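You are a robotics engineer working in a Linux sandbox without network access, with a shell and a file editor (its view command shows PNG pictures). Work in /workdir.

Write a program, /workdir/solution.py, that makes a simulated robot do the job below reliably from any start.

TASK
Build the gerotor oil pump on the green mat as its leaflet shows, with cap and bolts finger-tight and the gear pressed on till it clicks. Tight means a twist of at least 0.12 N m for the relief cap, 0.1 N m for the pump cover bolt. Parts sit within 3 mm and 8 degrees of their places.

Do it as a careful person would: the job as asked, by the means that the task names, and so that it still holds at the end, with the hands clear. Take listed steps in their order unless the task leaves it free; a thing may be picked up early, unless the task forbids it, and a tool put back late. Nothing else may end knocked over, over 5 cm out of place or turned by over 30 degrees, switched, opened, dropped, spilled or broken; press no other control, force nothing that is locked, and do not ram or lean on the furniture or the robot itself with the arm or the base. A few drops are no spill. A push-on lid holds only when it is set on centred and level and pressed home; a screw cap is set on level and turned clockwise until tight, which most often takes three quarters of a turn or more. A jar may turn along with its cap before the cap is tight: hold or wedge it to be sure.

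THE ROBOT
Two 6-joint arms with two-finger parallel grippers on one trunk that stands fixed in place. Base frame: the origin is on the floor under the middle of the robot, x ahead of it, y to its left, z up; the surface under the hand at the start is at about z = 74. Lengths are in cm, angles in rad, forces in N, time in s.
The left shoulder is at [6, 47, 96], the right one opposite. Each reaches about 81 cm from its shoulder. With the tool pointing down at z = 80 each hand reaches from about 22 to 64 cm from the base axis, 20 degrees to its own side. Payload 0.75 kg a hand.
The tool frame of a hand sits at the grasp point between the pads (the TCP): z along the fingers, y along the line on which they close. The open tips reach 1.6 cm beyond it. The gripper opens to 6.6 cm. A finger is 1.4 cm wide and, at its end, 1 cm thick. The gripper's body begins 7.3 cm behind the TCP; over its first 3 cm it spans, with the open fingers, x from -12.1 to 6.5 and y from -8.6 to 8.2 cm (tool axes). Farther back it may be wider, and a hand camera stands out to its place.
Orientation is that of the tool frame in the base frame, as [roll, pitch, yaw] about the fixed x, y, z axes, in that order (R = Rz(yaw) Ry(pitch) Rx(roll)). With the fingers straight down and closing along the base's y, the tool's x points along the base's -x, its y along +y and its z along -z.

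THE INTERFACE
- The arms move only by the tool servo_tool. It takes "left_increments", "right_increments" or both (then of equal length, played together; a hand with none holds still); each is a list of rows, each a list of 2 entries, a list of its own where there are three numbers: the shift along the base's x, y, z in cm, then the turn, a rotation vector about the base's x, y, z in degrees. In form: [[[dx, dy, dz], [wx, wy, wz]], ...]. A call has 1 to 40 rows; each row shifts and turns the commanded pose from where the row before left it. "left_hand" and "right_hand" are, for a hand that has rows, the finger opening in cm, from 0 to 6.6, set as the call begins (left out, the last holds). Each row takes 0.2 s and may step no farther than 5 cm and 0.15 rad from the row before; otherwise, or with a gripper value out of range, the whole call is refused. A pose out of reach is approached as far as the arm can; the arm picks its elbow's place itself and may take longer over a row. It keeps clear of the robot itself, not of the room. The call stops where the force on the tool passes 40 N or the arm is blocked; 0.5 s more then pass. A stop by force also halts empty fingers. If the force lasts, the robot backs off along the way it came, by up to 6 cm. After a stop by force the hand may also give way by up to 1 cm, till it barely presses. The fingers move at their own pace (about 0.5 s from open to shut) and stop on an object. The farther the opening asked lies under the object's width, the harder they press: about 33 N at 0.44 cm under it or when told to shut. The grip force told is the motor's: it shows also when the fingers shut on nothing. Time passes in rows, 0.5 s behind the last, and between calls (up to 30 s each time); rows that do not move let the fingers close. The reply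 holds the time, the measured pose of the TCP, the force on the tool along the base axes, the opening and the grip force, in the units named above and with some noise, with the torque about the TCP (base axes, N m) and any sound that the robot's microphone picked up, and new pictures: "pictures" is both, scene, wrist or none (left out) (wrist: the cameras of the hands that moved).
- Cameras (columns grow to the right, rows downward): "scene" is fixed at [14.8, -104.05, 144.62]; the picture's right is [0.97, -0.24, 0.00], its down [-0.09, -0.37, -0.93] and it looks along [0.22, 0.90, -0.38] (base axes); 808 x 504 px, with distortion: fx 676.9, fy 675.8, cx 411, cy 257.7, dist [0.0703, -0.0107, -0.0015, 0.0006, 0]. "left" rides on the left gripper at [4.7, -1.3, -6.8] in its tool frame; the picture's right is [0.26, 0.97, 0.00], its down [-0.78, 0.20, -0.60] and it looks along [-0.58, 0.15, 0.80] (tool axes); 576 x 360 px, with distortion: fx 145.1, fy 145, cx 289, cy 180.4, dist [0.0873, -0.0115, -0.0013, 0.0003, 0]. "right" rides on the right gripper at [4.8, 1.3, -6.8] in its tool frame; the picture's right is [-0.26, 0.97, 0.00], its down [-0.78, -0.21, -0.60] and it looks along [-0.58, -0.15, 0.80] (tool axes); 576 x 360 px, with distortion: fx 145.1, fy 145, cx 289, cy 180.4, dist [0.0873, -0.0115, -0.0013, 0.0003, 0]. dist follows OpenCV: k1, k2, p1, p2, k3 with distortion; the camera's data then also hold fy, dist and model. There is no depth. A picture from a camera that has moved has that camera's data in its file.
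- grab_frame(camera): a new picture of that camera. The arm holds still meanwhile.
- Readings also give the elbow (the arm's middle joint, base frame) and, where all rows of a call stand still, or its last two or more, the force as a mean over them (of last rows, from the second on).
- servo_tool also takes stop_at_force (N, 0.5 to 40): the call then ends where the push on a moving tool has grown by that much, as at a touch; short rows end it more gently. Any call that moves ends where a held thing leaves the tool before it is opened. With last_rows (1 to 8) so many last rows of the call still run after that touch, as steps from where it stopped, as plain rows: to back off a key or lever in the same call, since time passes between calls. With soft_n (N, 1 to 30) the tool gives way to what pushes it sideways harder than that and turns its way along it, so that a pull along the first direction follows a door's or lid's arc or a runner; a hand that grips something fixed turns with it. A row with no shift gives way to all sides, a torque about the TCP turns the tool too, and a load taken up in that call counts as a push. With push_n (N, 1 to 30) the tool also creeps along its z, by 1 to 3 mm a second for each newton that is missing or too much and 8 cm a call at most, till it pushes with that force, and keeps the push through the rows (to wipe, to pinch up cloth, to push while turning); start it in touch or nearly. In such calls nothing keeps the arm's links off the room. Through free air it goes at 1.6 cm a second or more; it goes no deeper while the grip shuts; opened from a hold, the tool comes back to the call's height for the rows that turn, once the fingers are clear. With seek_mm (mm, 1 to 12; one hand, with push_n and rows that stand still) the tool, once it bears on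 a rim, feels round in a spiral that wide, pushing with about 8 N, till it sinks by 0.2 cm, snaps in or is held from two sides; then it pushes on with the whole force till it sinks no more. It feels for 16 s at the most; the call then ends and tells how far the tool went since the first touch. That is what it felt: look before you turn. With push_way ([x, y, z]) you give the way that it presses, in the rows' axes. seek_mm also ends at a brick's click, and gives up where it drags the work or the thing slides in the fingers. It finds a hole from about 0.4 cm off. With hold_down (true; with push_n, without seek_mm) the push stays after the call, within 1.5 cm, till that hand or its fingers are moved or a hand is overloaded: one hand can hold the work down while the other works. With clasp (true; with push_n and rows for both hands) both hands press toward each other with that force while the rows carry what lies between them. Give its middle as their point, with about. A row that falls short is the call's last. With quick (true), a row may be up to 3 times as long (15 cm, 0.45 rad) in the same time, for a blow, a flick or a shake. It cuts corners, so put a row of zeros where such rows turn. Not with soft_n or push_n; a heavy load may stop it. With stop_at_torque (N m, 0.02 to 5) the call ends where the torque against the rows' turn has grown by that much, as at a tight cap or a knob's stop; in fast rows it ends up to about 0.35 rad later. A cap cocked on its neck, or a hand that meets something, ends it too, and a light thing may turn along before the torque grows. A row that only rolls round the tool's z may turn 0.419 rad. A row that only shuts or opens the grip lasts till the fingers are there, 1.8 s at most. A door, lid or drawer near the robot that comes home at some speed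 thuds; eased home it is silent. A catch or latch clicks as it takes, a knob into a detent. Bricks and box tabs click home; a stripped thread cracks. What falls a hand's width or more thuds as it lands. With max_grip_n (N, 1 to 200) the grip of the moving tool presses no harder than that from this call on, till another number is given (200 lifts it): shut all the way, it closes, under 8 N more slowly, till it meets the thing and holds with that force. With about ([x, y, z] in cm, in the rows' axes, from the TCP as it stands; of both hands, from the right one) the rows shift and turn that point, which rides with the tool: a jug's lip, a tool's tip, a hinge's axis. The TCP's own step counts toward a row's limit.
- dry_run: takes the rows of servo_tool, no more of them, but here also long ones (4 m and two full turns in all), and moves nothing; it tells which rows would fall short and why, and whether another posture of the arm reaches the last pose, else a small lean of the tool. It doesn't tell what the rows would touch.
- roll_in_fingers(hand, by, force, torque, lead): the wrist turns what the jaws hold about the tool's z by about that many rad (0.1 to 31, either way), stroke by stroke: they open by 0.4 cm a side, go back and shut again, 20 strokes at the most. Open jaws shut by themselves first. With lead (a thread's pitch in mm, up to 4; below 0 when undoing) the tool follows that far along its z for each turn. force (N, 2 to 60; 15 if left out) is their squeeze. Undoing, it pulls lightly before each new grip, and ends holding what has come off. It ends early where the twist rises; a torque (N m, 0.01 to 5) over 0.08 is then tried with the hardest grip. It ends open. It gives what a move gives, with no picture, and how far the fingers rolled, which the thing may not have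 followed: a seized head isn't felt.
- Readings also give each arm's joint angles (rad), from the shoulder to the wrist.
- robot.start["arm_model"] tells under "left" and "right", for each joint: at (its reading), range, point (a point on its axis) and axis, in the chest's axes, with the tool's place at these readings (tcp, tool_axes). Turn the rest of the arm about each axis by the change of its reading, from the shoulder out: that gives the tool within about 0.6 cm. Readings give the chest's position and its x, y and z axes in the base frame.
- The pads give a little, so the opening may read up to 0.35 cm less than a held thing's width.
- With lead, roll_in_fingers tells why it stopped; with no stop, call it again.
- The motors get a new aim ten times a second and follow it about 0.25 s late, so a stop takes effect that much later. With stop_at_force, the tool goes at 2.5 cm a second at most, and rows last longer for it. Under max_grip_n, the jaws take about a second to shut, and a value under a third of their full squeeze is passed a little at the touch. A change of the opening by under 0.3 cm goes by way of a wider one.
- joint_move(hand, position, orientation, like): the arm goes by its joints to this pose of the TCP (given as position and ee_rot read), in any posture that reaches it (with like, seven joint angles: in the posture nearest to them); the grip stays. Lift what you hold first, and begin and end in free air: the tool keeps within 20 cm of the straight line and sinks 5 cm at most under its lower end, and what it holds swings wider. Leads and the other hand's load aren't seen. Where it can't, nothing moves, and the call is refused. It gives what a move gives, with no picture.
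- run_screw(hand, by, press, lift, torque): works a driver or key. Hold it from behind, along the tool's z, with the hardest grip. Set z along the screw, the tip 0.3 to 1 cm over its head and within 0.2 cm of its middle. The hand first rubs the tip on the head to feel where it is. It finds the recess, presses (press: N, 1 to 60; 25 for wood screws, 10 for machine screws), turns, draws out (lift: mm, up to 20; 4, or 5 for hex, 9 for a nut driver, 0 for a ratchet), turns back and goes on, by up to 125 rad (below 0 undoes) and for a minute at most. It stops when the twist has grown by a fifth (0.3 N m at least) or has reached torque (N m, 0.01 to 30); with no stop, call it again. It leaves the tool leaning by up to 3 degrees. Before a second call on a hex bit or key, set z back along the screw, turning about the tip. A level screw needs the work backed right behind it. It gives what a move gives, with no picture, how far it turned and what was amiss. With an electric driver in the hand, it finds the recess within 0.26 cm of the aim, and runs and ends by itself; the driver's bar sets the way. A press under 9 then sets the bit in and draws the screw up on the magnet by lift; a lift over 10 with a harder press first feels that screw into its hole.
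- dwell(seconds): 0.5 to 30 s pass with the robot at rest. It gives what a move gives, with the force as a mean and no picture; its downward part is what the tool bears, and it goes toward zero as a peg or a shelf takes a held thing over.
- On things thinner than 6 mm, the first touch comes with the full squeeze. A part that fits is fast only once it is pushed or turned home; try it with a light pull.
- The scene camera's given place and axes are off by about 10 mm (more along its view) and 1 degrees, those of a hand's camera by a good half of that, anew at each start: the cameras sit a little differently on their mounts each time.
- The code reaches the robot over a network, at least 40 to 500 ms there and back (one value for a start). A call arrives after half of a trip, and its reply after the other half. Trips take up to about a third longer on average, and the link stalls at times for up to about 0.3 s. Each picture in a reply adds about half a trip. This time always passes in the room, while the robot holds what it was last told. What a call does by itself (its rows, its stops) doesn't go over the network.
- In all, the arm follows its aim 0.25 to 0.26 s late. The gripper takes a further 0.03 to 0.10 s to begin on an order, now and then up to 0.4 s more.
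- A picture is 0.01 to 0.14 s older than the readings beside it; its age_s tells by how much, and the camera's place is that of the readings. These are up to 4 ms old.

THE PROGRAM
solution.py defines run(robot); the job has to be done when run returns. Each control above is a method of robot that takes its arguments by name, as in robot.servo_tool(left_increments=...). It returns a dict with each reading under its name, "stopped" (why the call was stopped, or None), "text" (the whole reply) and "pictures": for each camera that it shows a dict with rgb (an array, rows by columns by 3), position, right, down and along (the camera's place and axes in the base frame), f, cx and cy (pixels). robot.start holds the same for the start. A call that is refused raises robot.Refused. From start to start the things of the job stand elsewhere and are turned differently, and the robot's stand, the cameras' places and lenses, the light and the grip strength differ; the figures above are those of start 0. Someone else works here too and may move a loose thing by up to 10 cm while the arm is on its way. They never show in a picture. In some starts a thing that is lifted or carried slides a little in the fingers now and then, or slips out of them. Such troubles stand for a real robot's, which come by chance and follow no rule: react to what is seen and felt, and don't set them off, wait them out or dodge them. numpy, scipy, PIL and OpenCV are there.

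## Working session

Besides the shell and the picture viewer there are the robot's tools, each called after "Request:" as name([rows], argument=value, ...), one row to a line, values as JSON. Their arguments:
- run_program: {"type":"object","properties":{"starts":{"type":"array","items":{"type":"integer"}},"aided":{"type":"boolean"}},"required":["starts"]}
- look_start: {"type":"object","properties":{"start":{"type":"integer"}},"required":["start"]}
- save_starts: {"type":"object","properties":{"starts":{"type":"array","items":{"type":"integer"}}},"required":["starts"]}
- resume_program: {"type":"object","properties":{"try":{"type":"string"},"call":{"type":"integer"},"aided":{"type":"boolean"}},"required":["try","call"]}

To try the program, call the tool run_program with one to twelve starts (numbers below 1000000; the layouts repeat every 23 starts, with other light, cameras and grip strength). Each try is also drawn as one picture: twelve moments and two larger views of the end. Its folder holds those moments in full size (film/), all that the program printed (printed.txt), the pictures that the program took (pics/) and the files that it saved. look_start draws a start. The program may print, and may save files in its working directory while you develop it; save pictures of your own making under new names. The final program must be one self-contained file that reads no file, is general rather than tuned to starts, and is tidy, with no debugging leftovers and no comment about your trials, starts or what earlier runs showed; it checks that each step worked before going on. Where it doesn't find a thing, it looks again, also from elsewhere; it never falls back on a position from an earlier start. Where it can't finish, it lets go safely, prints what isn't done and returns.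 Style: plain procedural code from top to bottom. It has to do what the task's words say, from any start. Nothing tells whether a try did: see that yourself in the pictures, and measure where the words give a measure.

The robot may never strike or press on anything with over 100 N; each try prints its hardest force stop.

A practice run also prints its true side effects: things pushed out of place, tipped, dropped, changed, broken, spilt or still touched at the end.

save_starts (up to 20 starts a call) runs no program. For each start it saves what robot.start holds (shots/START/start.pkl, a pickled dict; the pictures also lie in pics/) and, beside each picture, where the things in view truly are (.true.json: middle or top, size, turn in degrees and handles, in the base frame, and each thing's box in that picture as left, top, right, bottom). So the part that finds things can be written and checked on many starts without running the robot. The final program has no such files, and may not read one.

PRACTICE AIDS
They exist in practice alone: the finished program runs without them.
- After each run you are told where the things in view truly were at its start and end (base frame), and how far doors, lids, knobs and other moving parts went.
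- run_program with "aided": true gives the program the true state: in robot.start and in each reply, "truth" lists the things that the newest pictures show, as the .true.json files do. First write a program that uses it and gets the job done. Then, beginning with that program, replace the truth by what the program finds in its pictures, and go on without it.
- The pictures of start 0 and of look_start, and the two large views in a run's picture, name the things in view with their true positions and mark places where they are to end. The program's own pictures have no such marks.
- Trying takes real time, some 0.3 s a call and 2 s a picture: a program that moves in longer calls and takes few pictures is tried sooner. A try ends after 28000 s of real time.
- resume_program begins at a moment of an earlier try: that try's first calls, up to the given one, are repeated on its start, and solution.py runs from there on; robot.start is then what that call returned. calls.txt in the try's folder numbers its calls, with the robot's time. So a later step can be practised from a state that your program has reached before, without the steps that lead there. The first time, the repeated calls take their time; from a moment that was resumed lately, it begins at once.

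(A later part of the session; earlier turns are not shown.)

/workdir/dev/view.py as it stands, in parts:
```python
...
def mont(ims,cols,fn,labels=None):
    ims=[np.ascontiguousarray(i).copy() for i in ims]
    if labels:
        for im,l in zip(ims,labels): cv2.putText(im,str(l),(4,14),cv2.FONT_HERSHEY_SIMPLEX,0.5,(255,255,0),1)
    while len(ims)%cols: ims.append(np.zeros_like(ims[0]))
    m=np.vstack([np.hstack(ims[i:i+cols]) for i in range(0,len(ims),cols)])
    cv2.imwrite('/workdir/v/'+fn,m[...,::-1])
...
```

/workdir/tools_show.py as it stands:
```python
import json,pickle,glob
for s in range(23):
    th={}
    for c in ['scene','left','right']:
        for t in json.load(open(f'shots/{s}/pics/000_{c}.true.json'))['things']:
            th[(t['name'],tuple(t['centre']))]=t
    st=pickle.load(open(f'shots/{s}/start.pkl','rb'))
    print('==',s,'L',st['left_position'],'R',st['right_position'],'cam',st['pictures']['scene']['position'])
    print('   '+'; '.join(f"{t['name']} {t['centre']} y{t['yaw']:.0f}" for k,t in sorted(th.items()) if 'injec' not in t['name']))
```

```bash
cd /workdir && cat dev/models0.py dev/c_body.py dev/c_finger.py dev/c_kin.py dev/geo.py dev/dbg.py dev/view.py dev/calib.py
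```

```text
from calib import *
from c_body import body,par as pb
def outer_r(p):
    def f(a):
        b=wrap(a,2*np.pi/5); d=p['rt']**2-(p['ct']*np.sin(b))**2
        return np.minimum(p['root'],np.where(d>0,p['ct']*np.cos(b)-np.sqrt(np.abs(d)),9))
    return f
def outer(p): return [(ring(p['R'],count=90),0,p['h'],'solid'),(ring(outer_r(p)),-.1,p['h'],'hole')]
def inner(p): return [(ring(.6),-1.1,0,'solid'),(ring(lambda a:p['r']+p['a']*np.cos(4*a)+p['b']*np.cos(8*a),count=80),0,p['h'],'solid'),(ring(p['r1'],count=24),p['h'],p['h1'],'solid'),(ring(p['r2'],count=24),p['h1'],p['h2'],'solid')]
def cover(p): return [(ring(p['R'],count=120),0,p['h'],'solid'),(ring(p['re'],(p['xe'],0),40),0,p['h'],'solid'),(ring(p['re'],(-p['xe'],0),40),0,p['h'],'solid'),
     (box(-4.6,4.6,-.7,.7),0,p['h'],'blank'),(ring(p['rb'],count=40),p['h'],p['hb'],'solid'),(ring(p['rs'],count=24),-.1,p['hb'],'hole'),
     (ring(p['rh'],(p['xe'],0),24),-.1,p['h'],'hole'),(ring(p['rh'],(-p['xe'],0),24),-.1,p['h'],'hole')]
def gear(p): return [(ring(lambda a:p['r']+p['a']*np.clip(1.3*np.cos(24*a),-1,1),count=192),0,p['h'],'solid'),(ring(p['rb'],count=40),p['h'],p['hb'],'solid'),(ring(p['rs'],count=24),-.1,p['hb'],'hole')]
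def hexa(f): return polygon(ring(1/np.sqrt(3),count=6),0.06)*f
def cap(p): return [(hexa(p['f']),0,p['h'],'solid')]
def bolt(p): return [(ring(.4),-1.5,0,'solid'),(ring(p['rf'],count=30),0,p['hf'],'solid'),(hexa(p['f']),p['hf'],p['h'],'solid')]
def cyl(p): return [(ring(p['r'],count=24),0,p['h'],'solid')]
def spring(p): return [(ring(p['r'],count=24),-1.1,p['h'],'solid')]
def rack(p):
    o=box(0,1,0,1,0.02); o=o[(np.abs(o[:,1]-.5)>.499)|(np.arange(len(o))%1==0)]
    o=polygon([(0,-1.6),(25,-1.6),(25,1.6),(0,1.6)],.3); o=np.c_[p['x0']+o[:,0]/25*(p['x1']-p['x0']),o[:,1]/1.6*p['w']]
    return [(o,0,p['h'],'solid')]
MOD={'pump body':(body,dict(pb,h=2.7,re=1.12,xe=4.92,rt=1.26,yt=5.83,ht=3.35,hn=4.1,rb=.7,rp=2.87,xp=.29,hp=1.3,rs=.645,rh=.46)),
'outer rotor':(outer,dict(R=2.78,h=1.4,root=2.2,ct=2.45,rt=.85)),
'inner rotor with shaft':(inner,dict(r=1.52,a=.29,b=0.,h=1.4,r1=.6,h1=3.7,r2=.5,h2=5.5)),
'pump cover':(cover,dict(R=4.,h=.6,re=1.1,xe=4.9,rb=1.35,hb=2.,rs=.65,rh=.47)),
'drive gear':(gear,dict(r=2.14,a=.16,h=1.,rb=1.1,hb=1.8,rs=.56)),
'relief cap':(cap,dict(f=2.2,h=1.9)),'pump cover bolt':(bolt,dict(rf=.85,hf=.2,f=1.3,h=1.1)),
'brass relief plunger':(cyl,dict(r=.6,h=1.6)),'red relief spring':(spring,dict(r=.55,h=1.3)),'rack':(rack,dict(x0=-3,x1=22.5,w=1.6,h=2.))}
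def true_pose(t):
    n=t['name']; z=76 if n in('inner rotor with shaft','pump cover bolt','red relief spring') else 74
    T=upright(*t['centre'][:2],z,np.radians(t['yaw']))
    if n=='pump body': T=T@frame((0,-0.97,0))
    if n in('relief cap','pump cover bolt'): T=T@upright(0,0,0,np.pi/6)
    return T
def scene_of(st):
    th=[(t['name'],true_pose(t)) for t in st['truth'] if t['name'] in MOD]
    i=[T for n,T in th if n.startswith('inner')][0]; s=[T for n,T in th if n.startswith('red')][0]
    return th+[('rack',upright(i[0,3],i[1,3],74,yaw_of(s)))]
from calib import *
def body(p):
    return [(ring(p['R'],count=120),0,p['h'],'solid'),
     (ring(p['re'],(p['xe'],0),40),0,p['h'],'solid'),(ring(p['re'],(-p['xe'],0),40),0,p['h'],'solid'),
     (box(-4.6,4.6,-.8,.8),0,p['h'],'blank'),(box(-.7,.7,3.5,5.5),0,1.8,'blank'),
     *[(carry(upright(0,0,0,a),np.c_[box(3.5,5.5,-.8,.8),np.zeros(len(box(3.5,5.5,-.8,.8)))])[:,:2],0.3,1.9,'blank') for a in (-np.pi/3,-2*np.pi/3)],
     (ring(p['rt'],(0,p['yt']),40),0,p['ht'],'solid'),(ring(p['rn'],(0,p['yt']),40),p['ht'],p['hn'],'solid'),
     (ring(p['rb'],(0,p['yt']),30),1,p['hn'],'hole'),
     (ring(p['rp'],(p['xp'],0),90),p['hp'],p['h'],'hole'),(ring(p['rs'],(p['xs'],0),30),-.1,p['hp'],'hole'),
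     (ring(p['rh'],(p['xe'],0),24),.5,p['h'],'hole'),(ring(p['rh'],(-p['xe'],0),24),.5,p['h'],'hole')]
par=dict(R=4.0,h=2.4,re=1.1,xe=4.9,rt=1.2,yt=5.9,ht=3.2,rn=.9,hn=4.1,rb=.68,rp=2.85,xp=.3,hp=.95,rs=.6,xs=0,rh=.45)
if __name__=='__main__':
  P=pics('004_start16')[:8]; views=[make_view(p[3]) for p in P]
  for v in views: dark_cover(v)
  W=upright(46.2,-5.4,74,np.radians(-174))@frame((0,-1.0,0))
  shape=make_shape(body(par)); st=trust(2,2,2,.1,.1,.1)
  poses=[fit_pose(v,inverse(v['told'])@W,[(shape,np.eye(4))],st,reaches=(10,8,8,6,6,4,3,2))['pose'] for v in views]
  par,poses=bundle(body,par,[k for k in par if k!='R'],views,poses,st,8)
  shape=make_shape(body(par))
  for v,p in zip(views,poses):
    Wm=v['told']@p; C=W@inverse(p)
    print('cam err: pos',np.round(C[:3,3]-v['told'][:3,3],2),'rot',np.round(np.degrees(turn_vector(C[:3,:3]@v['told'][:3,:3].T)),1),' body seen',np.round(Wm[:3,3]-W[:3,3],2))
  mont([sq(overlay(v,[(p,[(shape,np.eye(4))])]),450) for v,p in zip(views,poses)],4,'a.png')
from dbg import *
import pickle
from scipy.optimize import least_squares
np.set_printoptions(suppress=True,precision=3,linewidth=200)
def readT(st,h): return frame(st[h+'_position'],Rotation.from_euler('xyz',st[h+'_ee_rot']).as_matrix())
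names=['xa','xb','zt','y0','t0','xa2','xb2','t2','y2']
p0=np.array([.45,-.45,1.6,0,.1,1.1,-1.1,1.3,0])
def lines(p,w,eye):
    xa,xb,zt,y0,t0,xa2,xb2,t2,y2=p; out=[]
    for s in (1,-1):
        P=lambda x,y,z:np.array([x,s*(w/2+y),z])
        A,B,A1=P(xa,y0,zt),P(xb,y0,zt),P(xa,y0+t0,zt); A2,B2,A3=P(xa2,y2,zt-3),P(xb2,y2,zt-3),P(xa2,t2,zt-3)
        mid=P(0,.4,zt-1.5)
        if s*eye[1]<w/2-.5: L=[(A,B,.2,.8,6),(B,B2,.07,1.2,24)]
        else: L=[]
        L.append((A1,A3,.07,.8,18))
        for a,b,u0,u1,n in L:
            out.append(np.c_[a+np.linspace(u0,u1,n)[:,None]*(b-a),np.tile((b-a)/length(b-a),(n,1)),np.tile(mid,(n,1))])
    return np.vstack(out)
def measure(v,M,p,w,reach):
    L=lines(p,w,M[:3,3]); C=inverse(M); px=project(v,carry(C,L[:,:3])); al=project(v,carry(C,L[:,:3]+.01*L[:,3:6]))-px
    n=np.c_[al[:,1],-al[:,0]]; n/=np.linalg.norm(n,axis=1,keepdims=True); n*=-np.sign(((project(v,carry(C,L[:,6:]))-px)*n).sum(1))[:,None]
    o=np.arange(-reach-1,reach+1.01,.5); g=sample(v['tone'].max(2),px[:,None]+n[:,None]*o[None,:,None]); sl=g[:,2:]-g[:,:-2]; o=o[1:-1]
    dark=np.array([np.r_[np.full(4,x[0]),x][:len(sl[0])] for x in g[:,1:-1]])
    k=np.clip((np.minimum(sl,35)*(dark<70)+.1*sl).argmax(1),1,len(o)-2); i=np.arange(len(k))
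    for _ in range(3): k=np.clip(k+(sl[i,k+1]>sl[i,k])-1*(sl[i,k-1]>sl[i,k]),1,len(o)-2)
    l,m,r=sl[i,k-1],sl[i,k],sl[i,k+1]; off=o[k]+.5*np.clip(.5*(l-r)/np.minimum(l-2*m+r,-1e-6),-.5,.5)
    return px+n*off[:,None],n,(m>12)&in_sight(v,px),M[:3,3].copy()
sets=[]
for s in range(23):
    st=pickle.load(open(f'../shots/{s}/start.pkl','rb'))
    for h in ('left','right'):
        v=make_view(st['pictures'][h]); sets.append([h,inverse(readT(st,h))@v['told'],[(v,st[h+'_gripper_width'])],s])
for s in (2,20,11):
    for i,tag,h,p,r in pics(f'005_start{s}'):
        if tag=='finger' and r[h+'_gripper_width']>1: sets[2*s+(h=='right')][2].append((make_view(p),r[h+'_gripper_width']))
for h in ('left','right'):
    Ms=[x[1] for x in sets if x[0]==h]; print(h,np.mean([M[:3,3] for M in Ms],0),np.mean([turn_vector(M) for M in Ms],0))
X=np.zeros((len(sets),6)); p=p0.copy(); sig=np.array([.5,.5,.5,.007,.007,.007])
def res(k,x,p,ms):
    M=sets[k][1]@nudge(x); C=inverse(M)
    return np.r_[np.concatenate([((project(v,carry(C,lines(p,w,m[3])[:,:3]))-m[0])*m[1]).sum(1)*m[2]/.7 for (v,w),m in zip(sets[k][2],ms)]),x/sig]
for it,reach in enumerate((14,14,10,8,6,4,3,3,2,2,2)):
    H=np.diag(1/np.array([.3,.3,.3,.1,.1,.5,.5,.5,.1])**2); g=-H@(p-p0); rms=[]
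    for k in range(len(sets)):
        ms=[measure(v,sets[k][1]@nudge(X[k]),p,w,reach) for v,w in sets[k][2]]
        X[k]=least_squares(lambda x:res(k,x,p,ms),X[k],loss='cauchy',f_scale=max(1.5,reach/2),x_scale=sig,max_nfev=8).x
        r=res(k,X[k],p,ms); rms.append(np.median(np.abs(r[:-6]))*.7)
        J=np.stack([(res(k,X[k]+1e-5*e,p,ms)-r)*1e5 for e in np.eye(6)],1); K=np.stack([(res(k,X[k],p+1e-5*e,ms)-r)*1e5 for e in np.eye(len(p))],1)
        w=1/(1+(r/max(1,reach/2))**2); w[-6:]=1
        A=J.T@(J*w[:,None]); B=J.T@(K*w[:,None]); H+=K.T@(K*w[:,None])-B.T@np.linalg.solve(A,B); g-=K.T@(w*r)-B.T@np.linalg.solve(A,J.T@(w*r))
    p=p+np.linalg.solve(H,g); print(it,p,np.median(rms).round(2),np.max(rms).round(2))
print(np.sqrt(np.diag(np.linalg.inv(H))))
D=np.array([s[1][:3,:3]@x[:3] for s,x in zip(sets,X)]); print('mean',D.mean(0),'sd',D.std(0),'max',np.abs(D).max(0),'cam sd',X.std(0),np.degrees(X[:,3:].std(0)))
for s in (2,20,11): print(s,D[2*s],D[2*s+1],np.degrees(X[2*s,3:]),np.degrees(X[2*s+1,3:]),rms[2*s],rms[2*s+1])
pickle.dump({(s[3],s[0]):s[1]@nudge(x) for s,x in zip(sets,X)},open('mounts.pkl','wb'))
from models0 import *
from p4_arm import *
np.set_printoptions(suppress=True,precision=2,linewidth=200)
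cams=pickle.load(open('cams.pkl','rb'))
def torques(ch,q):
    T,J=forward(ch,q); 
    return np.array([np.sin(q[1])+.0, J[2,2]/30, J[2,3]/20,J[2,4]/20, J[2,1]/50])
for s in (2,20,11,8):
  st=pickle.load(open(f'../shots/{s}/start.pkl','rb'))
  for h in ('left','right'):
    L=[c for c in cams if c['s']==s and c['h']==h and c['score']>.58]
    if not L: continue
    ch=make_chain(st,h)
    for mode in ('const','joints','joints+flex','+tool'):
        A=[];b=[];W=[]
        for c in L:
            T,J=forward(ch,c['q']); g=gap(c['T'],c['Tt']); R=c['T'][:3,:3]; RR=np.kron(np.eye(2),R)
            cols=[np.eye(6)] if mode=='const' else [J]
            if 'flex' in mode or 'tool' in mode: cols+=[J[:,[1]]*(J[2,1]/50-np.sign(J[2,1])*.9),J[:,[2]]*(J[2,2]/30-np.sign(J[2,2])*.9),J[:,[4]]*J[2,4]/20]
            if 'tool' in mode: cols+=[RR*.1*[10,10,10,1,1,1]]
            A.append(np.hstack(cols)); b.append(g)
        A=np.array(A); b=np.array(b); w=np.array([1,1,1,10,10,10])/.07
        Aw=(A*w[:,None]).reshape(-1,A.shape[2]); x=np.linalg.solve(Aw.T@Aw+np.eye(A.shape[2])*(4 if mode!='const' else .01),Aw.T@(b*w).ravel()); r=b-A@x
        print(s,h,len(L),mode.ljust(12),'mm',r[:,:3].std(0)*10,'deg',np.degrees(r[:,3:].std(0)),np.degrees(x[:9]) if mode!='const' else '',x[9:]*[10,10,10,5.7,5.7,5.7] if 'tool' in mode else '')
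import numpy as np, cv2
from scipy.spatial.transform import Rotation as Rot
def camT(p):
    R=np.array([p['right'],p['down'],p['along']],float).T
    u,s,vt=np.linalg.svd(R); T=np.eye(4); T[:3,:3]=u@vt; T[:3,3]=p['position']; return T
def proj(p,Pc):
    x=Pc[...,0]/Pc[...,2]; y=Pc[...,1]/Pc[...,2]; k1,k2,p1,p2,k3=p['dist']; r2=x*x+y*y
    g=1+r2*(k1+r2*(k2+r2*k3))
    return np.stack([p['f']*(x*g+2*p1*x*y+p2*(r2+2*x*x))+p['cx'],p['fy']*(y*g+p1*(r2+2*y*y)+2*p2*x*y)+p['cy']],-1)
def topview(p,T,c,yaw,z,half,res):
    n=int(round(2*half/res)); a=(np.arange(n)-n/2+.5)*res
    X,Y=np.meshgrid(a,-a); cs,sn=np.cos(np.radians(yaw)),np.sin(np.radians(yaw))
    W=np.stack([c[0]+cs*X-sn*Y,c[1]+sn*X+cs*Y,np.full_like(X,z)],-1)
    uv=proj(p,(W-T[:3,3])@T[:3,:3]).astype(np.float32)
    return cv2.remap(p['rgb'],uv[...,0],uv[...,1],cv2.INTER_CUBIC)
from p3_fit import *
from view import *
def overlay(view,items,s=5,pad=12,box_=None):
    """items: list of (pose,pieces)"""
    S=[outline_in(view,p,pc) for p,pc in items]
    px=np.vstack([x['pixels'] for x in S])
    if box_ is None:
        c=(px.min(0)+px.max(0))/2; h=int((px.max(0)-px.min(0)).max()/2+pad)
    else: c,h=np.array(box_[:2],float),box_[2]
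    M=np.array([[s,0,-(c[0]-h)*s],[0,s,-(c[1]-h)*s]],float)
    im=cv2.warpAffine(np.clip(view['rgb'],0,255).astype(np.uint8),M,(int(2*h*s),int(2*h*s)),flags=cv2.INTER_CUBIC)
    for x,col in zip(S,[(255,0,0),(0,255,255),(255,0,255),(0,0,255),(255,255,0)]*4):
        for p,w in zip(x['pixels'],x['weight']):
            q=M@np.r_[p,1]; cv2.circle(im,(int(q[0]*16),int(q[1]*16)),16,col,-1,cv2.LINE_AA,4)
    return im
def sq(im,n): return cv2.resize(im,(n,n),interpolation=cv2.INTER_AREA)
import pickle,cv2,numpy as np,sys
def pics(run):
    out=[]
    for i,(name,tag,k,r) in enumerate(pickle.load(open(f'/workdir/runs/{run}/log.pkl','rb'))):
        for c,p in (r.get('pictures') or {}).items(): out.append((i,tag,c,p,r))
    return out
def mont(ims,cols,fn,labels=None):
    ims=[np.ascontiguousarray(i).copy() for i in ims]
    if labels:
        for im,l in zip(ims,labels): cv2.putText(im,str(l),(4,14),cv2.FONT_HERSHEY_SIMPLEX,0.5,(255,255,0),1)
    while len(ims)%cols: ims.append(np.zeros_like(ims[0]))
    m=np.vstack([np.hstack(ims[i:i+cols]) for i in range(0,len(ims),cols)])
    cv2.imwrite('/workdir/v/'+fn,m[...,::-1])
def crop(im,x0,y0,x1,y1,s):
    return cv2.resize(im[y0:y1,x0:x1],None,fx=s,fy=s,interpolation=cv2.INTER_CUBIC)
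from dbg import *
def bundle(prisms_fn,par,free,views,poses,stiff,iters=6,verbose=True,ctx=None):
    """refine shape params + per-view poses"""
    par=dict(par); priors=[p.copy() for p in poses]; poses=list(poses)
    for it in range(iters):
        pr=prisms_fn(par); shape=make_shape(pr); H=np.eye(len(free))/0.3**2; g=np.zeros(len(free)); sc=[]
        prs=[prisms_fn(dict(par,**{k:par[k]+1e-3})) for k in free]
        for i,v in enumerate(views):
            f=fit_pose(v,poses[i],[(shape,np.eye(4))],stiff,priors[i],reaches=(3,2,1.5) if it<2 else (1.5,1.5),screens=ctx[i] if ctx else ()); poses[i]=f['pose']; sc.append(f['score'])
            s=outline_in(v,poses[i],[(shape,np.eye(4))],ctx[i] if ctx else ()); off,cl=edge_offsets(v,s['pixels'],s['normal'],2.5 if it<2 else 1.5)
            J=edge_rates(v,poses[i],s['points'],s['normal']); K=np.zeros((len(off),len(free)))
            for lab in np.unique(s['label']).astype(int):
                m=s['label']==lab; n,l=divmod(lab,3); o=pr[n][0]; idx=cKDTree(o).query(s['points'][m,:2])[1]
                for j,p2 in enumerate(prs):
                    o2=p2[n][0]
                    dxy=(o2[idx]-o[idx]) if len(o2)==len(o) else 0*o[idx]
                    dz=(p2[n][1+l]-pr[n][1+l]) if l<2 else 0
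                    K[m,j]=((J[m,:2]*dxy).sum(1)+J[m,2]*dz)*1e3
            w=s['weight']*cl/(1+(off/(1 if it<2 else .4))**2)*4
            A=J.T@(J*w[:,None])+stiff; B=J.T@(K*w[:,None]); a=J.T@(w*off)-stiff@difference(priors[i],poses[i])
            H+=K.T@(K*w[:,None])-B.T@np.linalg.solve(A,B); g+=K.T@(w*off)-B.T@np.linalg.solve(A,a)
        d=np.linalg.solve(H,g)
        for k,x in zip(free,d): par[k]+=x
    if verbose: print('scores',np.round(sc,2)); print({k:(round(float(par[k]),3),round(float(s),3)) for k,s in zip(free,np.sqrt(np.diag(np.linalg.inv(H))))})
    return par,poses
def dark_cover(v):
    m=(v['rgb'].max(2)<62).astype(np.uint8); n,lab=cv2.connectedComponents(cv2.morphologyEx(m,cv2.MORPH_OPEN,np.ones((3,3),np.uint8)))
    ids=np.unique(np.r_[lab[-1],lab[200:,0],lab[200:,-1]]); m=np.isin(lab,ids[ids>0]).astype(np.uint8)
    v['covered']=cv2.dilate(m,np.ones((7,7),np.uint8))>0
```

View /workdir/start0/pics/000_scene.png

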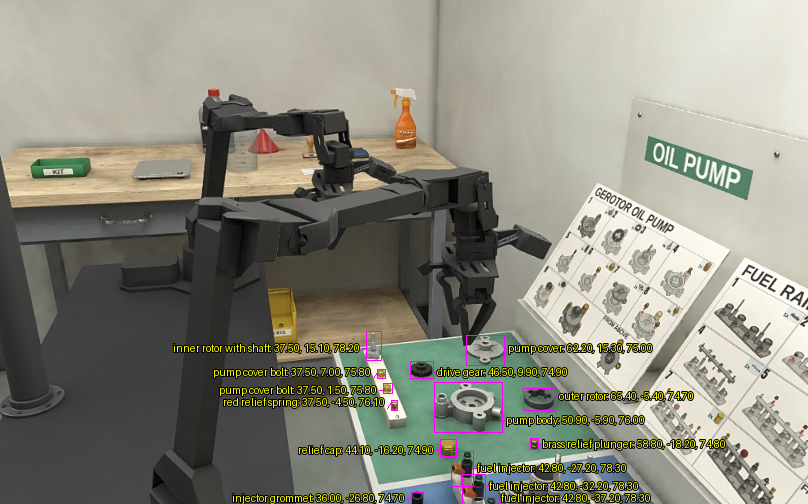

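```bash
cd /workdir && python3 tools_show.py; cat solution.py
```

```text
== 0 L [28.11, 7.31, 105.84] R [42.11, -26.24, 103.4] cam [  14.8  -104.05  144.62]
   brass relief plunger [58.8, -18.2, 74.8] y1; drive gear [46.5, 9.9, 74.9] y-49; inner rotor with shaft [37.5, 15.1, 78.2] y-65; outer rotor [65.4, -5.4, 74.7] y160; pump body [50.9, -5.9, 76.0] y86; pump cover [62.2, 15.3, 75.0] y-110; pump cover bolt [37.5, 1.5, 75.8] y-90; pump cover bolt [37.5, 7.0, 75.8] y-90; red relief spring [37.5, -4.5, 76.1] y-90; relief cap [44.1, -16.2, 74.9] y18
== 1 L [34.9, 6.24, 102.12] R [36.39, -20.57, 101.32] cam [ 35.12 -82.24 122.06]
   brass relief plunger [31.9, 2.4, 74.8] y33; drive gear [48.7, -29.7, 74.9] y124; inner rotor with shaft [37.5, 5.1, 78.2] y-65; outer rotor [49.4, 1.5, 74.7] y7; pump body [56.5, -13.0, 76.0] y-64; pump cover [64.3, 3.7, 75.0] y-67; pump cover bolt [37.5, -8.5, 75.8] y-90; pump cover bolt [37.5, -3.0, 75.8] y-90; red relief spring [37.5, -14.5, 76.1] y-90; relief cap [42.0, -17.9, 74.9] y178
== 2 L [32.63, 13.58, 99.66] R [27.47, -9.4, 106.78] cam [  5.97 -10.8  203.38]
   brass relief plunger [52.3, 0.3, 74.8] y-43; drive gear [55.3, -13.4, 74.9] y33; inner rotor with shaft [32.5, 15.1, 78.2] y-65; outer rotor [50.7, 9.5, 74.7] y-153; pump body [42.2, -2.8, 76.0] y175; pump cover [62.2, 13.5, 75.0] y102; pump cover bolt [32.5, 1.6, 75.8] y-90; pump cover bolt [32.5, 7.1, 75.8] y-90; red relief spring [32.5, -4.4, 76.1] y-90; relief cap [27.3, -8.9, 74.9] y59
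== 3 L [38.07, 17.36, 98.68] R [26.34, -12.13, 107.95] cam [-37.96 -53.92 126.26]
   brass relief plunger [51.4, 5.7, 74.8] y84; drive gear [42.7, -21.7, 74.9] y121; inner rotor with shaft [32.5, 10.1, 78.2] y-65; outer rotor [41.0, 10.5, 74.7] y-121; pump body [53.2, -5.3, 76.0] y-47; pump cover [62.3, 13.0, 75.0] y45; pump cover bolt [32.5, -3.5, 75.8] y-90; pump cover bolt [32.5, 2.0, 75.8] y-90; red relief spring [32.5, -9.5, 76.1] y-90; relief cap [53.3, -19.8, 74.9] y21
== 4 L [28.47, 5.83, 108.05] R [31.55, -16.03, 108.13] cam [ 37.28 -83.49 117.76]
   brass relief plunger [32.9, 0.4, 74.8] y-18; drive gear [55.3, -30.2, 74.9] y48; inner rotor with shaft [37.5, 5.1, 78.2] y-65; outer rotor [44.6, 2.9, 74.7] y19; pump body [51.5, -14.1, 76.0] y50; pump cover [56.0, 3.2, 75.0] y65; pump cover bolt [37.5, -8.5, 75.8] y-90; pump cover bolt [37.5, -3.0, 75.8] y-90; red relief spring [37.5, -14.5, 76.1] y-90; relief cap [64.0, -16.4, 74.9] y-99
== 5 L [27.23, 10.08, 106.84] R [32.26, -14.54, 104.98] cam [ -9.05 -47.1  167.33]
   brass relief plunger [61.0, -14.5, 74.8] y-8; drive gear [32.8, -5.5, 74.9] y-177; inner rotor with shaft [37.5, 15.1, 78.2] y-65; outer rotor [46.1, 12.1, 74.7] y-124; pump body [46.7, -17.3, 76.0] y105; pump cover [58.0, 2.1, 75.0] y-119; pump cover bolt [37.5, 1.5, 75.8] y-90; pump cover bolt [37.5, 7.0, 75.8] y-90; red relief spring [37.5, -4.5, 76.1] y-90; relief cap [48.1, -0.6, 74.9] y57
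== 6 L [38.72, 30.25, 103.83] R [34.81, -6.37, 100.36] cam [-45.27 -52.73 185.36]
   brass relief plunger [30.6, -6.2, 74.8] y-97; drive gear [45.5, -9.2, 74.9] y98; inner rotor with shaft [32.5, 25.1, 78.2] y-65; outer rotor [46.3, 26.2, 74.7] y-68; pump body [45.1, 7.0, 76.0] y30; pump cover [59.0, 27.4, 75.0] y179; pump cover bolt [32.5, 11.5, 75.8] y-90; pump cover bolt [32.5, 17.0, 75.8] y-90; red relief spring [32.5, 5.5, 76.1] y-90; relief cap [36.9, -11.1, 74.9] y-17
== 7 L [35.39, 22.41, 107.01] R [35.24, -3.27, 100.22] cam [ 16.45 -81.43 162.78]
   brass relief plunger [39.9, 10.8, 74.8] y180; drive gear [37.4, -6.0, 74.9] y116; inner rotor with shaft [32.5, 25.1, 78.2] y-65; outer rotor [43.4, 18.2, 74.7] y39; pump body [53.6, 3.4, 76.0] y-43; pump cover [57.4, 20.6, 75.0] y178; pump cover bolt [32.5, 11.5, 75.8] y-90; pump cover bolt [32.5, 17.0, 75.8] y-90; red relief spring [32.5, 5.5, 76.1] y-90; relief cap [36.5, 4.5, 74.9] y60
== 8 L [40.26, 26.33, 104.65] R [34.49, -7.8, 100.36] cam [-20.3  -33.21 169.35]
   brass relief plunger [47.8, -14.3, 74.8] y112; drive gear [40.1, 5.9, 74.9] y-86; inner rotor with shaft [32.5, 20.1, 78.2] y-65; outer rotor [40.0, 15.0, 74.7] y13; pump body [52.1, 0.1, 76.0] y99; pump cover [59.8, 19.5, 75.0] y-82; pump cover bolt [32.5, 6.5, 75.8] y-90; pump cover bolt [32.5, 12.0, 75.8] y-90; red relief spring [32.5, 0.5, 76.1] y-90; relief cap [46.7, 16.1, 74.9] y88
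== 9 L [34.96, 5.65, 100.44] R [36.55, -25.16, 105.44] cam [  -4.23 -114.82  128.04]
   brass relief plunger [38.4, -4.5, 74.8] y-84; drive gear [29.7, -31.8, 74.9] y-16; inner rotor with shaft [32.5, 0.1, 78.2] y-65; outer rotor [62.8, -3.0, 74.7] y-127; pump body [60.2, -24.0, 76.0] y-155; pump cover [44.6, -19.4, 75.0] y-88; pump cover bolt [32.5, -13.5, 75.8] y-90; pump cover bolt [32.5, -8.0, 75.8] y-90; red relief spring [32.5, -19.5, 76.1] y-90; relief cap [61.0, -10.6, 74.9] y24
== 10 L [28.34, 6.3, 105.78] R [35.05, -22.86, 100.95] cam [  -2.43 -100.14  142.97]
   brass relief plunger [55.0, -24.5, 74.8] y108; drive gear [46.4, -22.5, 74.9] y108; inner rotor with shaft [42.5, 10.1, 78.2] y-65; outer rotor [51.4, -9.4, 74.7] y3; pump body [66.4, -17.4, 76.0] y-35; pump cover [57.7, 9.3, 75.0] y93; pump cover bolt [42.5, -3.4, 75.8] y-90; pump cover bolt [42.5, 2.1, 75.8] y-90; red relief spring [42.5, -9.4, 76.1] y-90; relief cap [47.1, -15.6, 74.9] y-75
== 11 L [34.9, 6.05, 102.66] R [42.29, -32.26, 99.22] cam [-93.6  -82.54 195.37]
   brass relief plunger [34.8, -25.7, 74.8] y-115; drive gear [50.3, -24.7, 74.9] y-101; inner rotor with shaft [37.5, 5.1, 78.2] y-65; outer rotor [46.8, -3.9, 74.7] y20; pump body [59.9, -9.9, 76.0] y95; pump cover [62.6, 5.6, 75.0] y-72; pump cover bolt [37.5, -8.5, 75.8] y-90; pump cover bolt [37.5, -3.0, 75.8] y-90; red relief spring [37.5, -14.5, 76.1] y-90; relief cap [45.4, -18.4, 74.9] y153
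== 12 L [35.32, 2.11, 95.54] R [40.01, -34.39, 100.03] cam [-11.48 -19.91 204.46]
   brass relief plunger [63.7, -11.7, 74.8] y-17; drive gear [61.9, -20.1, 74.9] y-52; inner rotor with shaft [32.5, 0.1, 78.2] y-65; outer rotor [41.7, -1.8, 74.7] y-163; pump body [46.5, -16.1, 76.0] y-79; pump cover [55.4, -0.1, 75.0] y-22; pump cover bolt [32.5, -13.5, 75.8] y-90; pump cover bolt [32.5, -8.0, 75.8] y-90; red relief spring [32.5, -19.5, 76.1] y-90; relief cap [47.2, -26.4, 74.9] y2
== 13 L [28.75, 3.59, 105.22] R [43.65, -37.35, 106.37] cam [ -15.73 -109.64  146.15]
   brass relief plunger [39.9, -20.6, 74.8] y-105; drive gear [38.7, -29.1, 74.9] y-169; inner rotor with shaft [32.5, 5.1, 78.2] y-65; outer rotor [60.7, -14.5, 74.7] y-162; pump body [49.1, -16.5, 76.0] y-86; pump cover [50.8, 1.2, 75.0] y117; pump cover bolt [32.5, -8.5, 75.8] y-90; pump cover bolt [32.5, -3.0, 75.8] y-90; red relief spring [32.5, -14.5, 76.1] y-90; relief cap [41.1, -5.3, 74.9] y-83
== 14 L [37.36, 18.75, 98.3] R [33.38, -11.77, 102.18] cam [ 30.87 -99.55 181.35]
   brass relief plunger [61.4, 15.4, 74.8] y137; drive gear [59.6, 24.0, 74.9] y178; inner rotor with shaft [30.0, 8.9, 78.2] y-20; oil pump leaflet [73.0, 30.2, 95.3] y-44; outer rotor [36.7, 17.4, 74.7] y114; pump body [51.2, 8.3, 76.0] y-63; pump cover [45.0, 24.0, 75.0] y-40; pump cover bolt [35.7, 3.2, 75.8] y-45; pump cover bolt [39.6, -0.7, 75.8] y-45; red relief spring [43.8, -4.9, 76.1] y-45; relief cap [58.9, -8.1, 74.9] y150
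== 15 L [39.63, 28.37, 101.36] R [28.12, -7.18, 106.09] cam [ 43.35 -53.49 170.25]
   brass relief plunger [54.6, -2.4, 74.8] y103; drive gear [48.6, 0.5, 74.9] y-53; inner rotor with shaft [30.0, 8.9, 78.2] y-20; oil pump leaflet [72.4, 30.2, 95.3] y-46; outer rotor [42.1, 11.7, 74.7] y27; pump body [57.2, 7.9, 76.0] y-38; pump cover [45.9, 25.3, 75.0] y-154; pump cover bolt [35.7, 3.2, 75.8] y-45; pump cover bolt [39.6, -0.7, 75.8] y-45; red relief spring [43.8, -4.9, 76.1] y-45; relief cap [59.6, 22.0, 74.9] y2
== 16 L [34.43, 8.33, 100.76] R [30.68, -17.65, 107.91] cam [-56.26 -33.85 208.12]
   brass relief plunger [27.2, -21.5, 74.8] y50; drive gear [55.3, -18.4, 74.9] y-149; inner rotor with shaft [32.5, 15.1, 78.2] y-65; outer rotor [43.5, 9.7, 74.7] y-19; pump body [46.2, -5.4, 76.0] y-174; pump cover [62.2, 3.5, 75.0] y-94; pump cover bolt [32.5, 1.5, 75.8] y-90; pump cover bolt [32.5, 7.0, 75.8] y-90; red relief spring [32.5, -4.5, 76.1] y-90; relief cap [37.3, -17.7, 74.9] y59
== 17 L [28.72, 3.91, 104.98] R [33.44, -25.2, 107.95] cam [-41.29 -48.51 125.83]
   brass relief plunger [53.0, -8.8, 74.8] y136; drive gear [47.7, -4.6, 74.9] y-8; inner rotor with shaft [37.5, 5.1, 78.2] y-65; outer rotor [45.4, 7.7, 74.7] y-49; pump body [65.6, -15.5, 76.0] y127; pump cover [58.3, -0.9, 75.0] y-1; pump cover bolt [37.5, -8.4, 75.8] y-90; pump cover bolt [37.5, -2.9, 75.8] y-90; red relief spring [37.5, -14.4, 76.1] y-90; relief cap [42.6, -19.4, 74.9] y-27
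== 18 L [30.83, 17.43, 107.33] R [28.01, -7.6, 106.75] cam [-37.08 -46.62 123.31]
   brass relief plunger [39.2, 8.9, 74.8] y71; drive gear [51.7, 18.1, 74.9] y-92; inner rotor with shaft [32.5, 20.1, 78.2] y-65; outer rotor [43.2, 26.4, 74.7] y-128; pump body [43.8, -1.2, 76.0] y174; pump cover [63.2, 13.5, 75.0] y-100; pump cover bolt [32.5, 6.5, 75.8] y-90; pump cover bolt [32.5, 12.0, 75.8] y-90; red relief spring [32.5, 0.5, 76.1] y-90; relief cap [35.3, -14.5, 74.9] y-122
== 19 L [31.93, 15.38, 101.85] R [33.26, -12.14, 103.27] cam [ -6.63 -95.11 133.64]
   brass relief plunger [34.7, -12.1, 74.8] y-12; drive gear [59.8, -2.0, 74.9] y-176; inner rotor with shaft [32.5, 15.1, 78.2] y-65; outer rotor [42.0, 15.1, 74.7] y-110; pump body [47.1, -8.4, 76.0] y122; pump cover [62.7, 11.1, 75.0] y-70; pump cover bolt [32.5, 1.5, 75.8] y-90; pump cover bolt [32.5, 7.0, 75.8] y-90; red relief spring [32.5, -4.5, 76.1] y-90; relief cap [38.1, 4.4, 74.9] y82
== 20 L [32.82, 13.34, 103.12] R [39.26, -14.12, 96.2] cam [-17.4  -60.73 203.31]
   brass relief plunger [51.5, 5.3, 74.8] y-56; drive gear [26.8, 4.2, 74.9] y-109; inner rotor with shaft [32.5, 15.1, 78.2] y-65; outer rotor [41.8, 10.9, 74.7] y22; pump body [54.3, -13.9, 76.0] y102; pump cover [63.1, 12.7, 75.0] y91; pump cover bolt [32.5, 1.6, 75.8] y-90; pump cover bolt [32.5, 7.1, 75.8] y-90; red relief spring [32.5, -4.4, 76.1] y-90; relief cap [51.1, 11.8, 74.9] y122
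== 21 L [32.98, 12.88, 99.67] R [33.29, -11.96, 100.78] cam [ 21.5  -70.9  116.26]
   brass relief plunger [50.1, 13.2, 74.8] y-7; drive gear [64.5, -18.4, 74.9] y-72; inner rotor with shaft [37.5, 15.1, 78.2] y-65; outer rotor [45.0, 16.5, 74.7] y179; pump body [55.2, -1.0, 76.0] y168; pump cover [63.5, 18.3, 75.0] y139; pump cover bolt [37.5, 1.5, 75.8] y-90; pump cover bolt [37.5, 7.0, 75.8] y-90; red relief spring [37.5, -4.5, 76.1] y-90; relief cap [45.5, -18.6, 74.9] y-61
== 22 L [31.44, 16.45, 107.43] R [32.43, -14.31, 105.6] cam [-42.23 -30.31 213.41]
   brass relief plunger [46.8, -7.2, 74.8] y19; drive gear [44.6, -15.5, 74.9] y63; inner rotor with shaft [37.5, 15.1, 78.2] y-65; outer rotor [46.1, 13.7, 74.7] y83; pump body [50.8, 2.2, 76.0] y-96; pump cover [67.7, 12.3, 75.0] y48; pump cover bolt [37.5, 1.5, 75.8] y-90; pump cover bolt [37.5, 7.0, 75.8] y-90; red relief spring [37.5, -4.5, 76.1] y-90; relief cap [51.1, -13.6, 74.9] y34
import sys; sys.path.insert(0,'/workdir/dev')
from ex import *
np.set_printoptions(suppress=True,precision=1,linewidth=200)
def run(robot):
    quiet(); init2(robot)
    pickle.dump(robot.start,open('start.pkl','wb'))
    h='left'; ch=S.chain[h]; p=np.array([42,12,84.]); A=turn(UP*np.radians(azim(h,p)))
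    def rep(t):
        g=gap(S.cmd[h],readT(h))
        print(t.ljust(8),S.last['time'],'off',g[:3]@A*10,g[3:]@A*1e3,'pos',(readT(h)[:3,3]-p)@A*10,'F',S.last[h+'_force']@A,np.round(readq(h)*1e3-rep.q0).astype(int))
    def step(d,t,n=1,still=0):
        Ts=[frame(S.cmd[h][:3,3]+A@d*(i+1)/n,S.cmd[h]) for i in range(n)]; Ts+=[Ts[-1]]*still
        call('servo_tool',t,**{h+'_increments':rows_to(S.cmd[h],Ts)}); S.cmd[h]=Ts[-1]; rep(t)
    try:
        rep.q0=0; rep('start'); step([0,0,0],'still'); step([0,0,0],'still')
        jmove(h,frame(p+[0,0,8],ori(azim(h,p))),still=0); rep('high')
        jmove(h,frame(p,ori(azim(h,p))),still=0); rep.q0=readq(h)*1e3; rep('arrive')
        for i in range(5): step([0,0,0],'still')
        step([0,0,0],'still20',20); step([0,0,0],'still20',20)
        for d in ([1.6,0,0],[-1.6,0,0],[0,1.6,0],[0,-1.6,0],[0,0,1.6],[0,0,-1.6],[0,0,-1.6]):
            step(d,str(d),40); step([0,0,0],'still')
        for d in ([1.6,0,0],[-1.6,0,0],[0,1.6,0],[0,-1.6,0],[0,0,1.6],[0,0,-1.6]):
            step(d,str(d),1); step([0,0,0],'still'); step([0,0,0],'still')
    finally: save()
```

```bash
cd /workdir && cat runs/008_start8/out.txt | cut -c1-170 | head -70
```

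```text
start    0.0 off [0. 0. 0.] [0. 0. 0.] pos [-112.4   90.6  206.5] F [0.2 0.8 0.3] [ 543  145 1433    2 1574  541]
still    0.8 off [-0.2 -0.4  0.1] [-4.2  1.5  0.2] pos [-112.6   90.3  206.6] F [-4.4 -1.4 -2.9] [ 543  145 1433    3 1576  541]
still    1.6 off [-0.2 -0.4  0.2] [-4.2  1.5  0.2] pos [-112.6   90.3  206.7] F [-4.3 -0.9 -3.8] [ 543  145 1433    3 1576  541]
high     4.0 off [-5.5  2.8 -0.1] [-12.6   7.    6.8] pos [-5.5  2.8 79.9] F [-14.4  -0.3  -1.3] [ 761  541 1253   12 1354   -7]
arrive   5.3 off [-0.9  0.8  5.3] [-12.6  -9.    2.7] pos [-0.9  0.8  5.3] F [2.6 0.9 5.3] [0 0 0 0 0 0]
still    6.1 off [-0.8  0.9  5. ] [-12.6  -9.    2.7] pos [-0.8  0.9  5. ] F [2.4 0.5 4.9] [ 0  0  2  0 -2  0]
still    6.9 off [-1.   0.9  4.8] [-10.6  -9.    2.7] pos [-1.   0.9  4.8] F [ 1.6 -0.   4.2] [ 0  0  2  0 -2  0]
still    7.6 off [-1.1  0.9  4.5] [-10.6  -7.    2.7] pos [-1.1  0.9  4.5] F [1.3 0.3 3.9] [ 0  0  4  0 -4  0]
still    8.4 off [-1.   0.7  4.1] [-10.6  -7.    2.7] pos [-1.   0.7  4.1] F [ 0.1 -1.3  3.8] [ 0  0  4  0 -4  0]
still    9.2 off [-1.1  0.7  3.8] [-10.6  -7.    2.7] pos [-1.1  0.7  3.8] F [ 0.6 -0.4  3.6] [ 0  1  4  0 -4  0]
still20  13.7 off [-1.8  0.9  2.7] [-10.6  -4.    1.7] pos [-1.8  0.9  2.7] F [-1.6  0.1  2.5] [ 2  1  6  0 -4  0]
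still20  18.3 off [-2.3  0.7  1.7] [-10.6  -2.    1.7] pos [-2.3  0.7  1.7] F [-3.   0.5  2.8] [ 2  3  7  0 -4  0]
[1.6, 0, 0] 26.9 off [-3.5 -0.1  1.5] [-10.6  -2.   -0.3] pos [12.5 -0.1  1.5] F [-15.6  -0.3   1.4] [  4  54 -85   0  38   0]
still    27.6 off [-3.6 -0.   1.7] [-10.6   0.   -0.3] pos [12.4 -0.   1.7] F [-13.9   0.1  -0.1] [  4  54 -87   0  40   0]
[-1.6, 0, 0] 36.2 off [ -5.9   0.2 -16.2] [-10.6  33.   -0.1] pos [ -5.9   0.2 -16.2] F [17.1  0.7 -4.4] [ 4 43  0  0  0 -1]
still    37.0 off [ -5.9   0.2 -16. ] [-10.6  33.   -0.1] pos [ -5.9   0.2 -16. ] F [16.1 -0.8 -3.3] [ 4 41  0  0 -2 -1]
[0, 1.6, 0] 45.5 off [ -7.4  -0.9 -15.3] [-12.6  31.   -2.1] pos [ -7.4  15.1 -15.3] F [ 6.8  0.2 -5.4] [-27  36   9   0  -6 -33]
still    46.3 off [ -7.4  -0.8 -15.1] [-12.6  31.   -0.1] pos [ -7.4  15.2 -15.1] F [ 6.9 -0.2 -4.1] [-27  36   9   0  -6 -33]
[0, -1.6, 0] 54.9 off [ -6.8   1.3 -13.1] [-10.6  28.   -1.1] pos [ -6.8   1.3 -13.1] F [ 5.2 -0.3 -3.9] [ 0 31 11  0 -6 -5]
still    55.6 off [ -6.8   1.3 -13. ] [-10.6  28.   -1.1] pos [ -6.8   1.3 -13. ] F [ 5.6  1.5 -4. ] [ 0 31 11  0 -6 -5]
[0, 0, 1.6] 64.2 off [ -9.    0.5 -19.4] [-10.6  40.   -1.1] pos [-9.   0.5 -3.4] F [ 0.8 -0.2 -7.2] [ 2 17  2 -2 29 -3]
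still    65.0 off [ -8.8   0.6 -18.8] [-10.6  38.   -1.1] pos [-8.8  0.6 -2.8] F [ 2.6  0.5 -6.2] [ 2 15  0 -2 29 -3]
[0, 0, -1.6] 73.5 off [-3.3  0.2 -2.8] [-10.6   9.   -1.2] pos [-3.3  0.2 -2.8] F [6.6 0.  1.8] [ 2 14  4  0  0 -3]
still    74.3 off [-3.3  0.3 -2.9] [-10.6   9.   -1.2] pos [-3.3  0.3 -2.9] F [ 6.2 -0.2  0.2] [ 2 14  4  0  0 -3]
[0, 0, -1.6] 82.9 off [-2.6 -0.3  4.8] [-10.6  -5.   -1.3] pos [ -2.6  -0.3 -11.2] F [-0.5  0.2  4.9] [  4  20  23   0 -42  -3]
still    83.7 off [-2.7 -0.4  4.5] [-10.6  -5.   -1.3] pos [ -2.7  -0.4 -11.5] F [-1.4  1.4  3.9] [  4  20  23   0 -42  -3]
[1.6, 0, 0] 84.4 off [-5.8 -0.3  1.6] [-10.6  -2.   -2.3] pos [ 10.2  -0.3 -14.4] F [-14.9   0.1   1. ] [  4  69 -57   0  -6  -1]
still    85.2 off [-5.  -0.4  1.5] [-10.6  -2.   -2.3] pos [ 11.   -0.4 -14.5] F [-14.9   0.3   1.5] [  4  73 -61   0  -4  -1]
still    85.9 off [-4.9 -0.4  1.5] [-10.6  -2.   -2.3] pos [ 11.1  -0.4 -14.5] F [-14.9  -0.4   1. ] [  4  73 -62   0  -4  -1]
[-1.6, 0, 0] 86.7 off [ -8.   -0.5 -16.3] [-10.6  35.   -2.1] pos [ -8.   -0.5 -32.3] F [16.4  0.5 -6.5] [  4  64  21   0 -42  -3]
still    87.5 off [ -8.7  -0.5 -15.9] [-10.6  35.   -2.1] pos [ -8.7  -0.5 -31.9] F [17.1  1.1 -5.4] [  4  61  27   0 -44  -3]
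still    88.2 off [ -8.8  -0.2 -16. ] [-10.6  35.   -2.1] pos [ -8.8  -0.2 -32. ] F [15.6 -0.3 -5. ] [  4  59  27   0 -44  -3]
[0, 1.6, 0] 89.0 off [ -9.1  -2.6 -15.9] [-11.6  35.   -0.1] pos [ -9.1  13.4 -31.9] F [10.4 -0.1 -5. ] [-24  61  27   0 -44 -29]
still    89.7 off [ -9.1  -2.1 -15.7] [-11.6  35.   -2.1] pos [ -9.1  13.9 -31.7] F [ 9.1 -1.  -5.5] [-26  59  27   0 -44 -31]
still    90.5 off [ -9.   -2.  -15.5] [-12.6  33.   -2.1] pos [ -9.   14.  -31.5] F [ 7.7 -0.  -4.7] [-26  59  27   0 -44 -31]
[0, -1.6, 0] 91.3 off [ -8.7   2.2 -15. ] [-10.6  33.   -2.1] pos [ -8.7   2.2 -31. ] F [ 1.6  0.  -5.9] [ -1  57  28   0 -44  -7]
still    92.0 off [ -8.5   1.9 -14.7] [-10.6  33.   -2.1] pos [ -8.5   1.9 -30.7] F [ 3.9  0.3 -5.7] [  0  57  27   0 -44  -7]
still    92.8 off [ -8.3   1.8 -14.4] [-10.6  32.   -2.1] pos [ -8.3   1.8 -30.4] F [ 4.1  0.4 -5.7] [  0  57  27   0 -44  -7]
[0, 0, 1.6] 93.5 off [ -9.9   1.7 -18.7] [-10.5  40.   -2.1] pos [ -9.9   1.7 -18.7] F [-0.3  0.5 -6.6] [-1 38 16  0 -7 -5]
still    94.3 off [ -9.7   1.6 -18.2] [-10.5  40.   -2.1] pos [ -9.7   1.6 -18.2] F [-0.9  0.6 -7.8] [ 0 38 16  0 -6 -5]
still    95.1 off [ -9.3   1.4 -17.7] [-10.5  40.   -2.1] pos [ -9.3   1.4 -17.7] F [ 0.1  0.6 -6.4] [ 0 38 16  0 -6 -5]
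[0, 0, -1.6] 95.8 off [-3.7  1.5 -2.6] [-10.6  10.   -1.2] pos [ -3.7   1.5 -18.6] F [8.4 0.2 0.7] [  0  38  18   0 -39  -7]
still    96.6 off [-3.9  1.3 -3.3] [-10.6  10.   -1.2] pos [ -3.9   1.3 -19.3] F [8.2 0.7 0.8] [  0  38  20   0 -40  -7]
still    97.3 off [-4.1  1.3 -3.4] [-10.6  10.   -1.2] pos [ -4.1   1.3 -19.4] F [8.6 1.  0.8] [  0  38  20   0 -40  -7]
```

```bash
cd /workdir/dev && python3 -c "
from view import *
ims=[pickle.load(open(f'../shots/{s}/start.pkl','rb'))['pictures'][h]['rgb'] for s,h in ((0,'right'),(6,'left'),(10,'left'),(14,'right'),(19,'right'),(22,'left'))]
mont(ims,2,'a.png')
st=pickle.load(open('../shots/0/start.pkl','rb')); print(st['arm_model']['left']); print(st.keys())
"; cat par.pkl | python3 -c "
import pickle,sys
for k,v in pickle.load(sys.stdin.buffer).items(): print(k,{a:round(float(b),3) for a,b in v.items()})"
```

```text
{'at': [1.06325, 0.35029, 0.0, 1.09711, -0.0007, 1.70606, 1.06168], 'range': [[-3.05433, 3.05433], [-1.81514, 1.22173], [0.0, 0.0], [0.03491, 3.10669], [-3.05433, 3.05433], [-1.8326, 2.19911], [-3.05433, 3.05433]], 'point': [[6.0, 47.0, -4.8], [6.0, 47.0, 0.0], [6.0, 47.0, 0.0], [13.72, 33.11, 26.13], [23.37, 15.77, 28.6], [28.2, 7.1, 29.83], [28.14, 7.21, 19.35]], 'axis': [[0.0, 0.0, -1.0], [0.8739, 0.4861, 0.0], [0.0, 0.0, 0.0], [0.8739, 0.4861, 0.0], [-0.4824, 0.8673, -0.1231], [0.8739, 0.4862, 0.0008], [0.005, -0.0107, 0.9999]], 'slides': [False, False, False, False, False, False, False], 'tcp': [28.1, 7.31, 9.85], 'tool_axes': [[-1.0, 0.0006, 0.0043], [0.0007, 0.9999, 0.0107], [-0.0043, 0.0107, -0.9999]]}
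dict_keys(['stopped', 'text', 'time', 'left_position', 'left_ee_rot', 'left_force', 'left_ft_torque', 'left_gripper_width', 'left_gripper_force', 'left_joint angles', 'left_elbow', 'right_position', 'right_ee_rot', 'right_force', 'right_ft_torque', 'right_gripper_width', 'right_gripper_force', 'right_joint angles', 'right_elbow', 'chest position', 'chest axes', 'pictures', 'arm_model'])
pump body {'R': 4.0, 'h': 2.752, 're': 1.125, 'xe': 4.913, 'rt': 1.3, 'yt': 5.83, 'ht': 3.156, 'rn': 0.914, 'hn': 4.071, 'rb': 0.676, 'rp': 2.865, 'xp': 0.291, 'hp': 1.37, 'rs': 0.635, 'xs': -0.006, 'rh': 0.448}
outer rotor {'R': 2.744, 'h': 1.398, 'root': 2.203, 'ct': 2.363, 'rt': 0.818}
inner rotor with shaft {'r': 1.503, 'a': 0.314, 'b': 0.008, 'h': 1.314, 'r1': 0.597, 'h1': 3.557, 'r2': 0.489, 'h2': 5.431}
pump cover {'R': 3.98, 'h': 0.629, 're': 1.123, 'xe': 4.889, 'rb': 1.38, 'hb': 1.937, 'rs': 0.659, 'rh': 0.459}
drive gear {'r': 2.139, 'a': 0.171, 'h': 0.927, 'rb': 1.084, 'hb': 1.702, 'rs': 0.571}
relief cap {'f': 2.152, 'h': 1.868}
pump cover bolt {'rf': 0.85, 'hf': 0.18, 'f': 1.3, 'h': 1.1}
brass relief plunger {'r': 0.582, 'h': 1.443}
red relief spring {'r': 0.552, 'h': 1.213}
rack {'x0': -2.836, 'x1': 22.964, 'w': 1.608, 'h': 1.935}
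```

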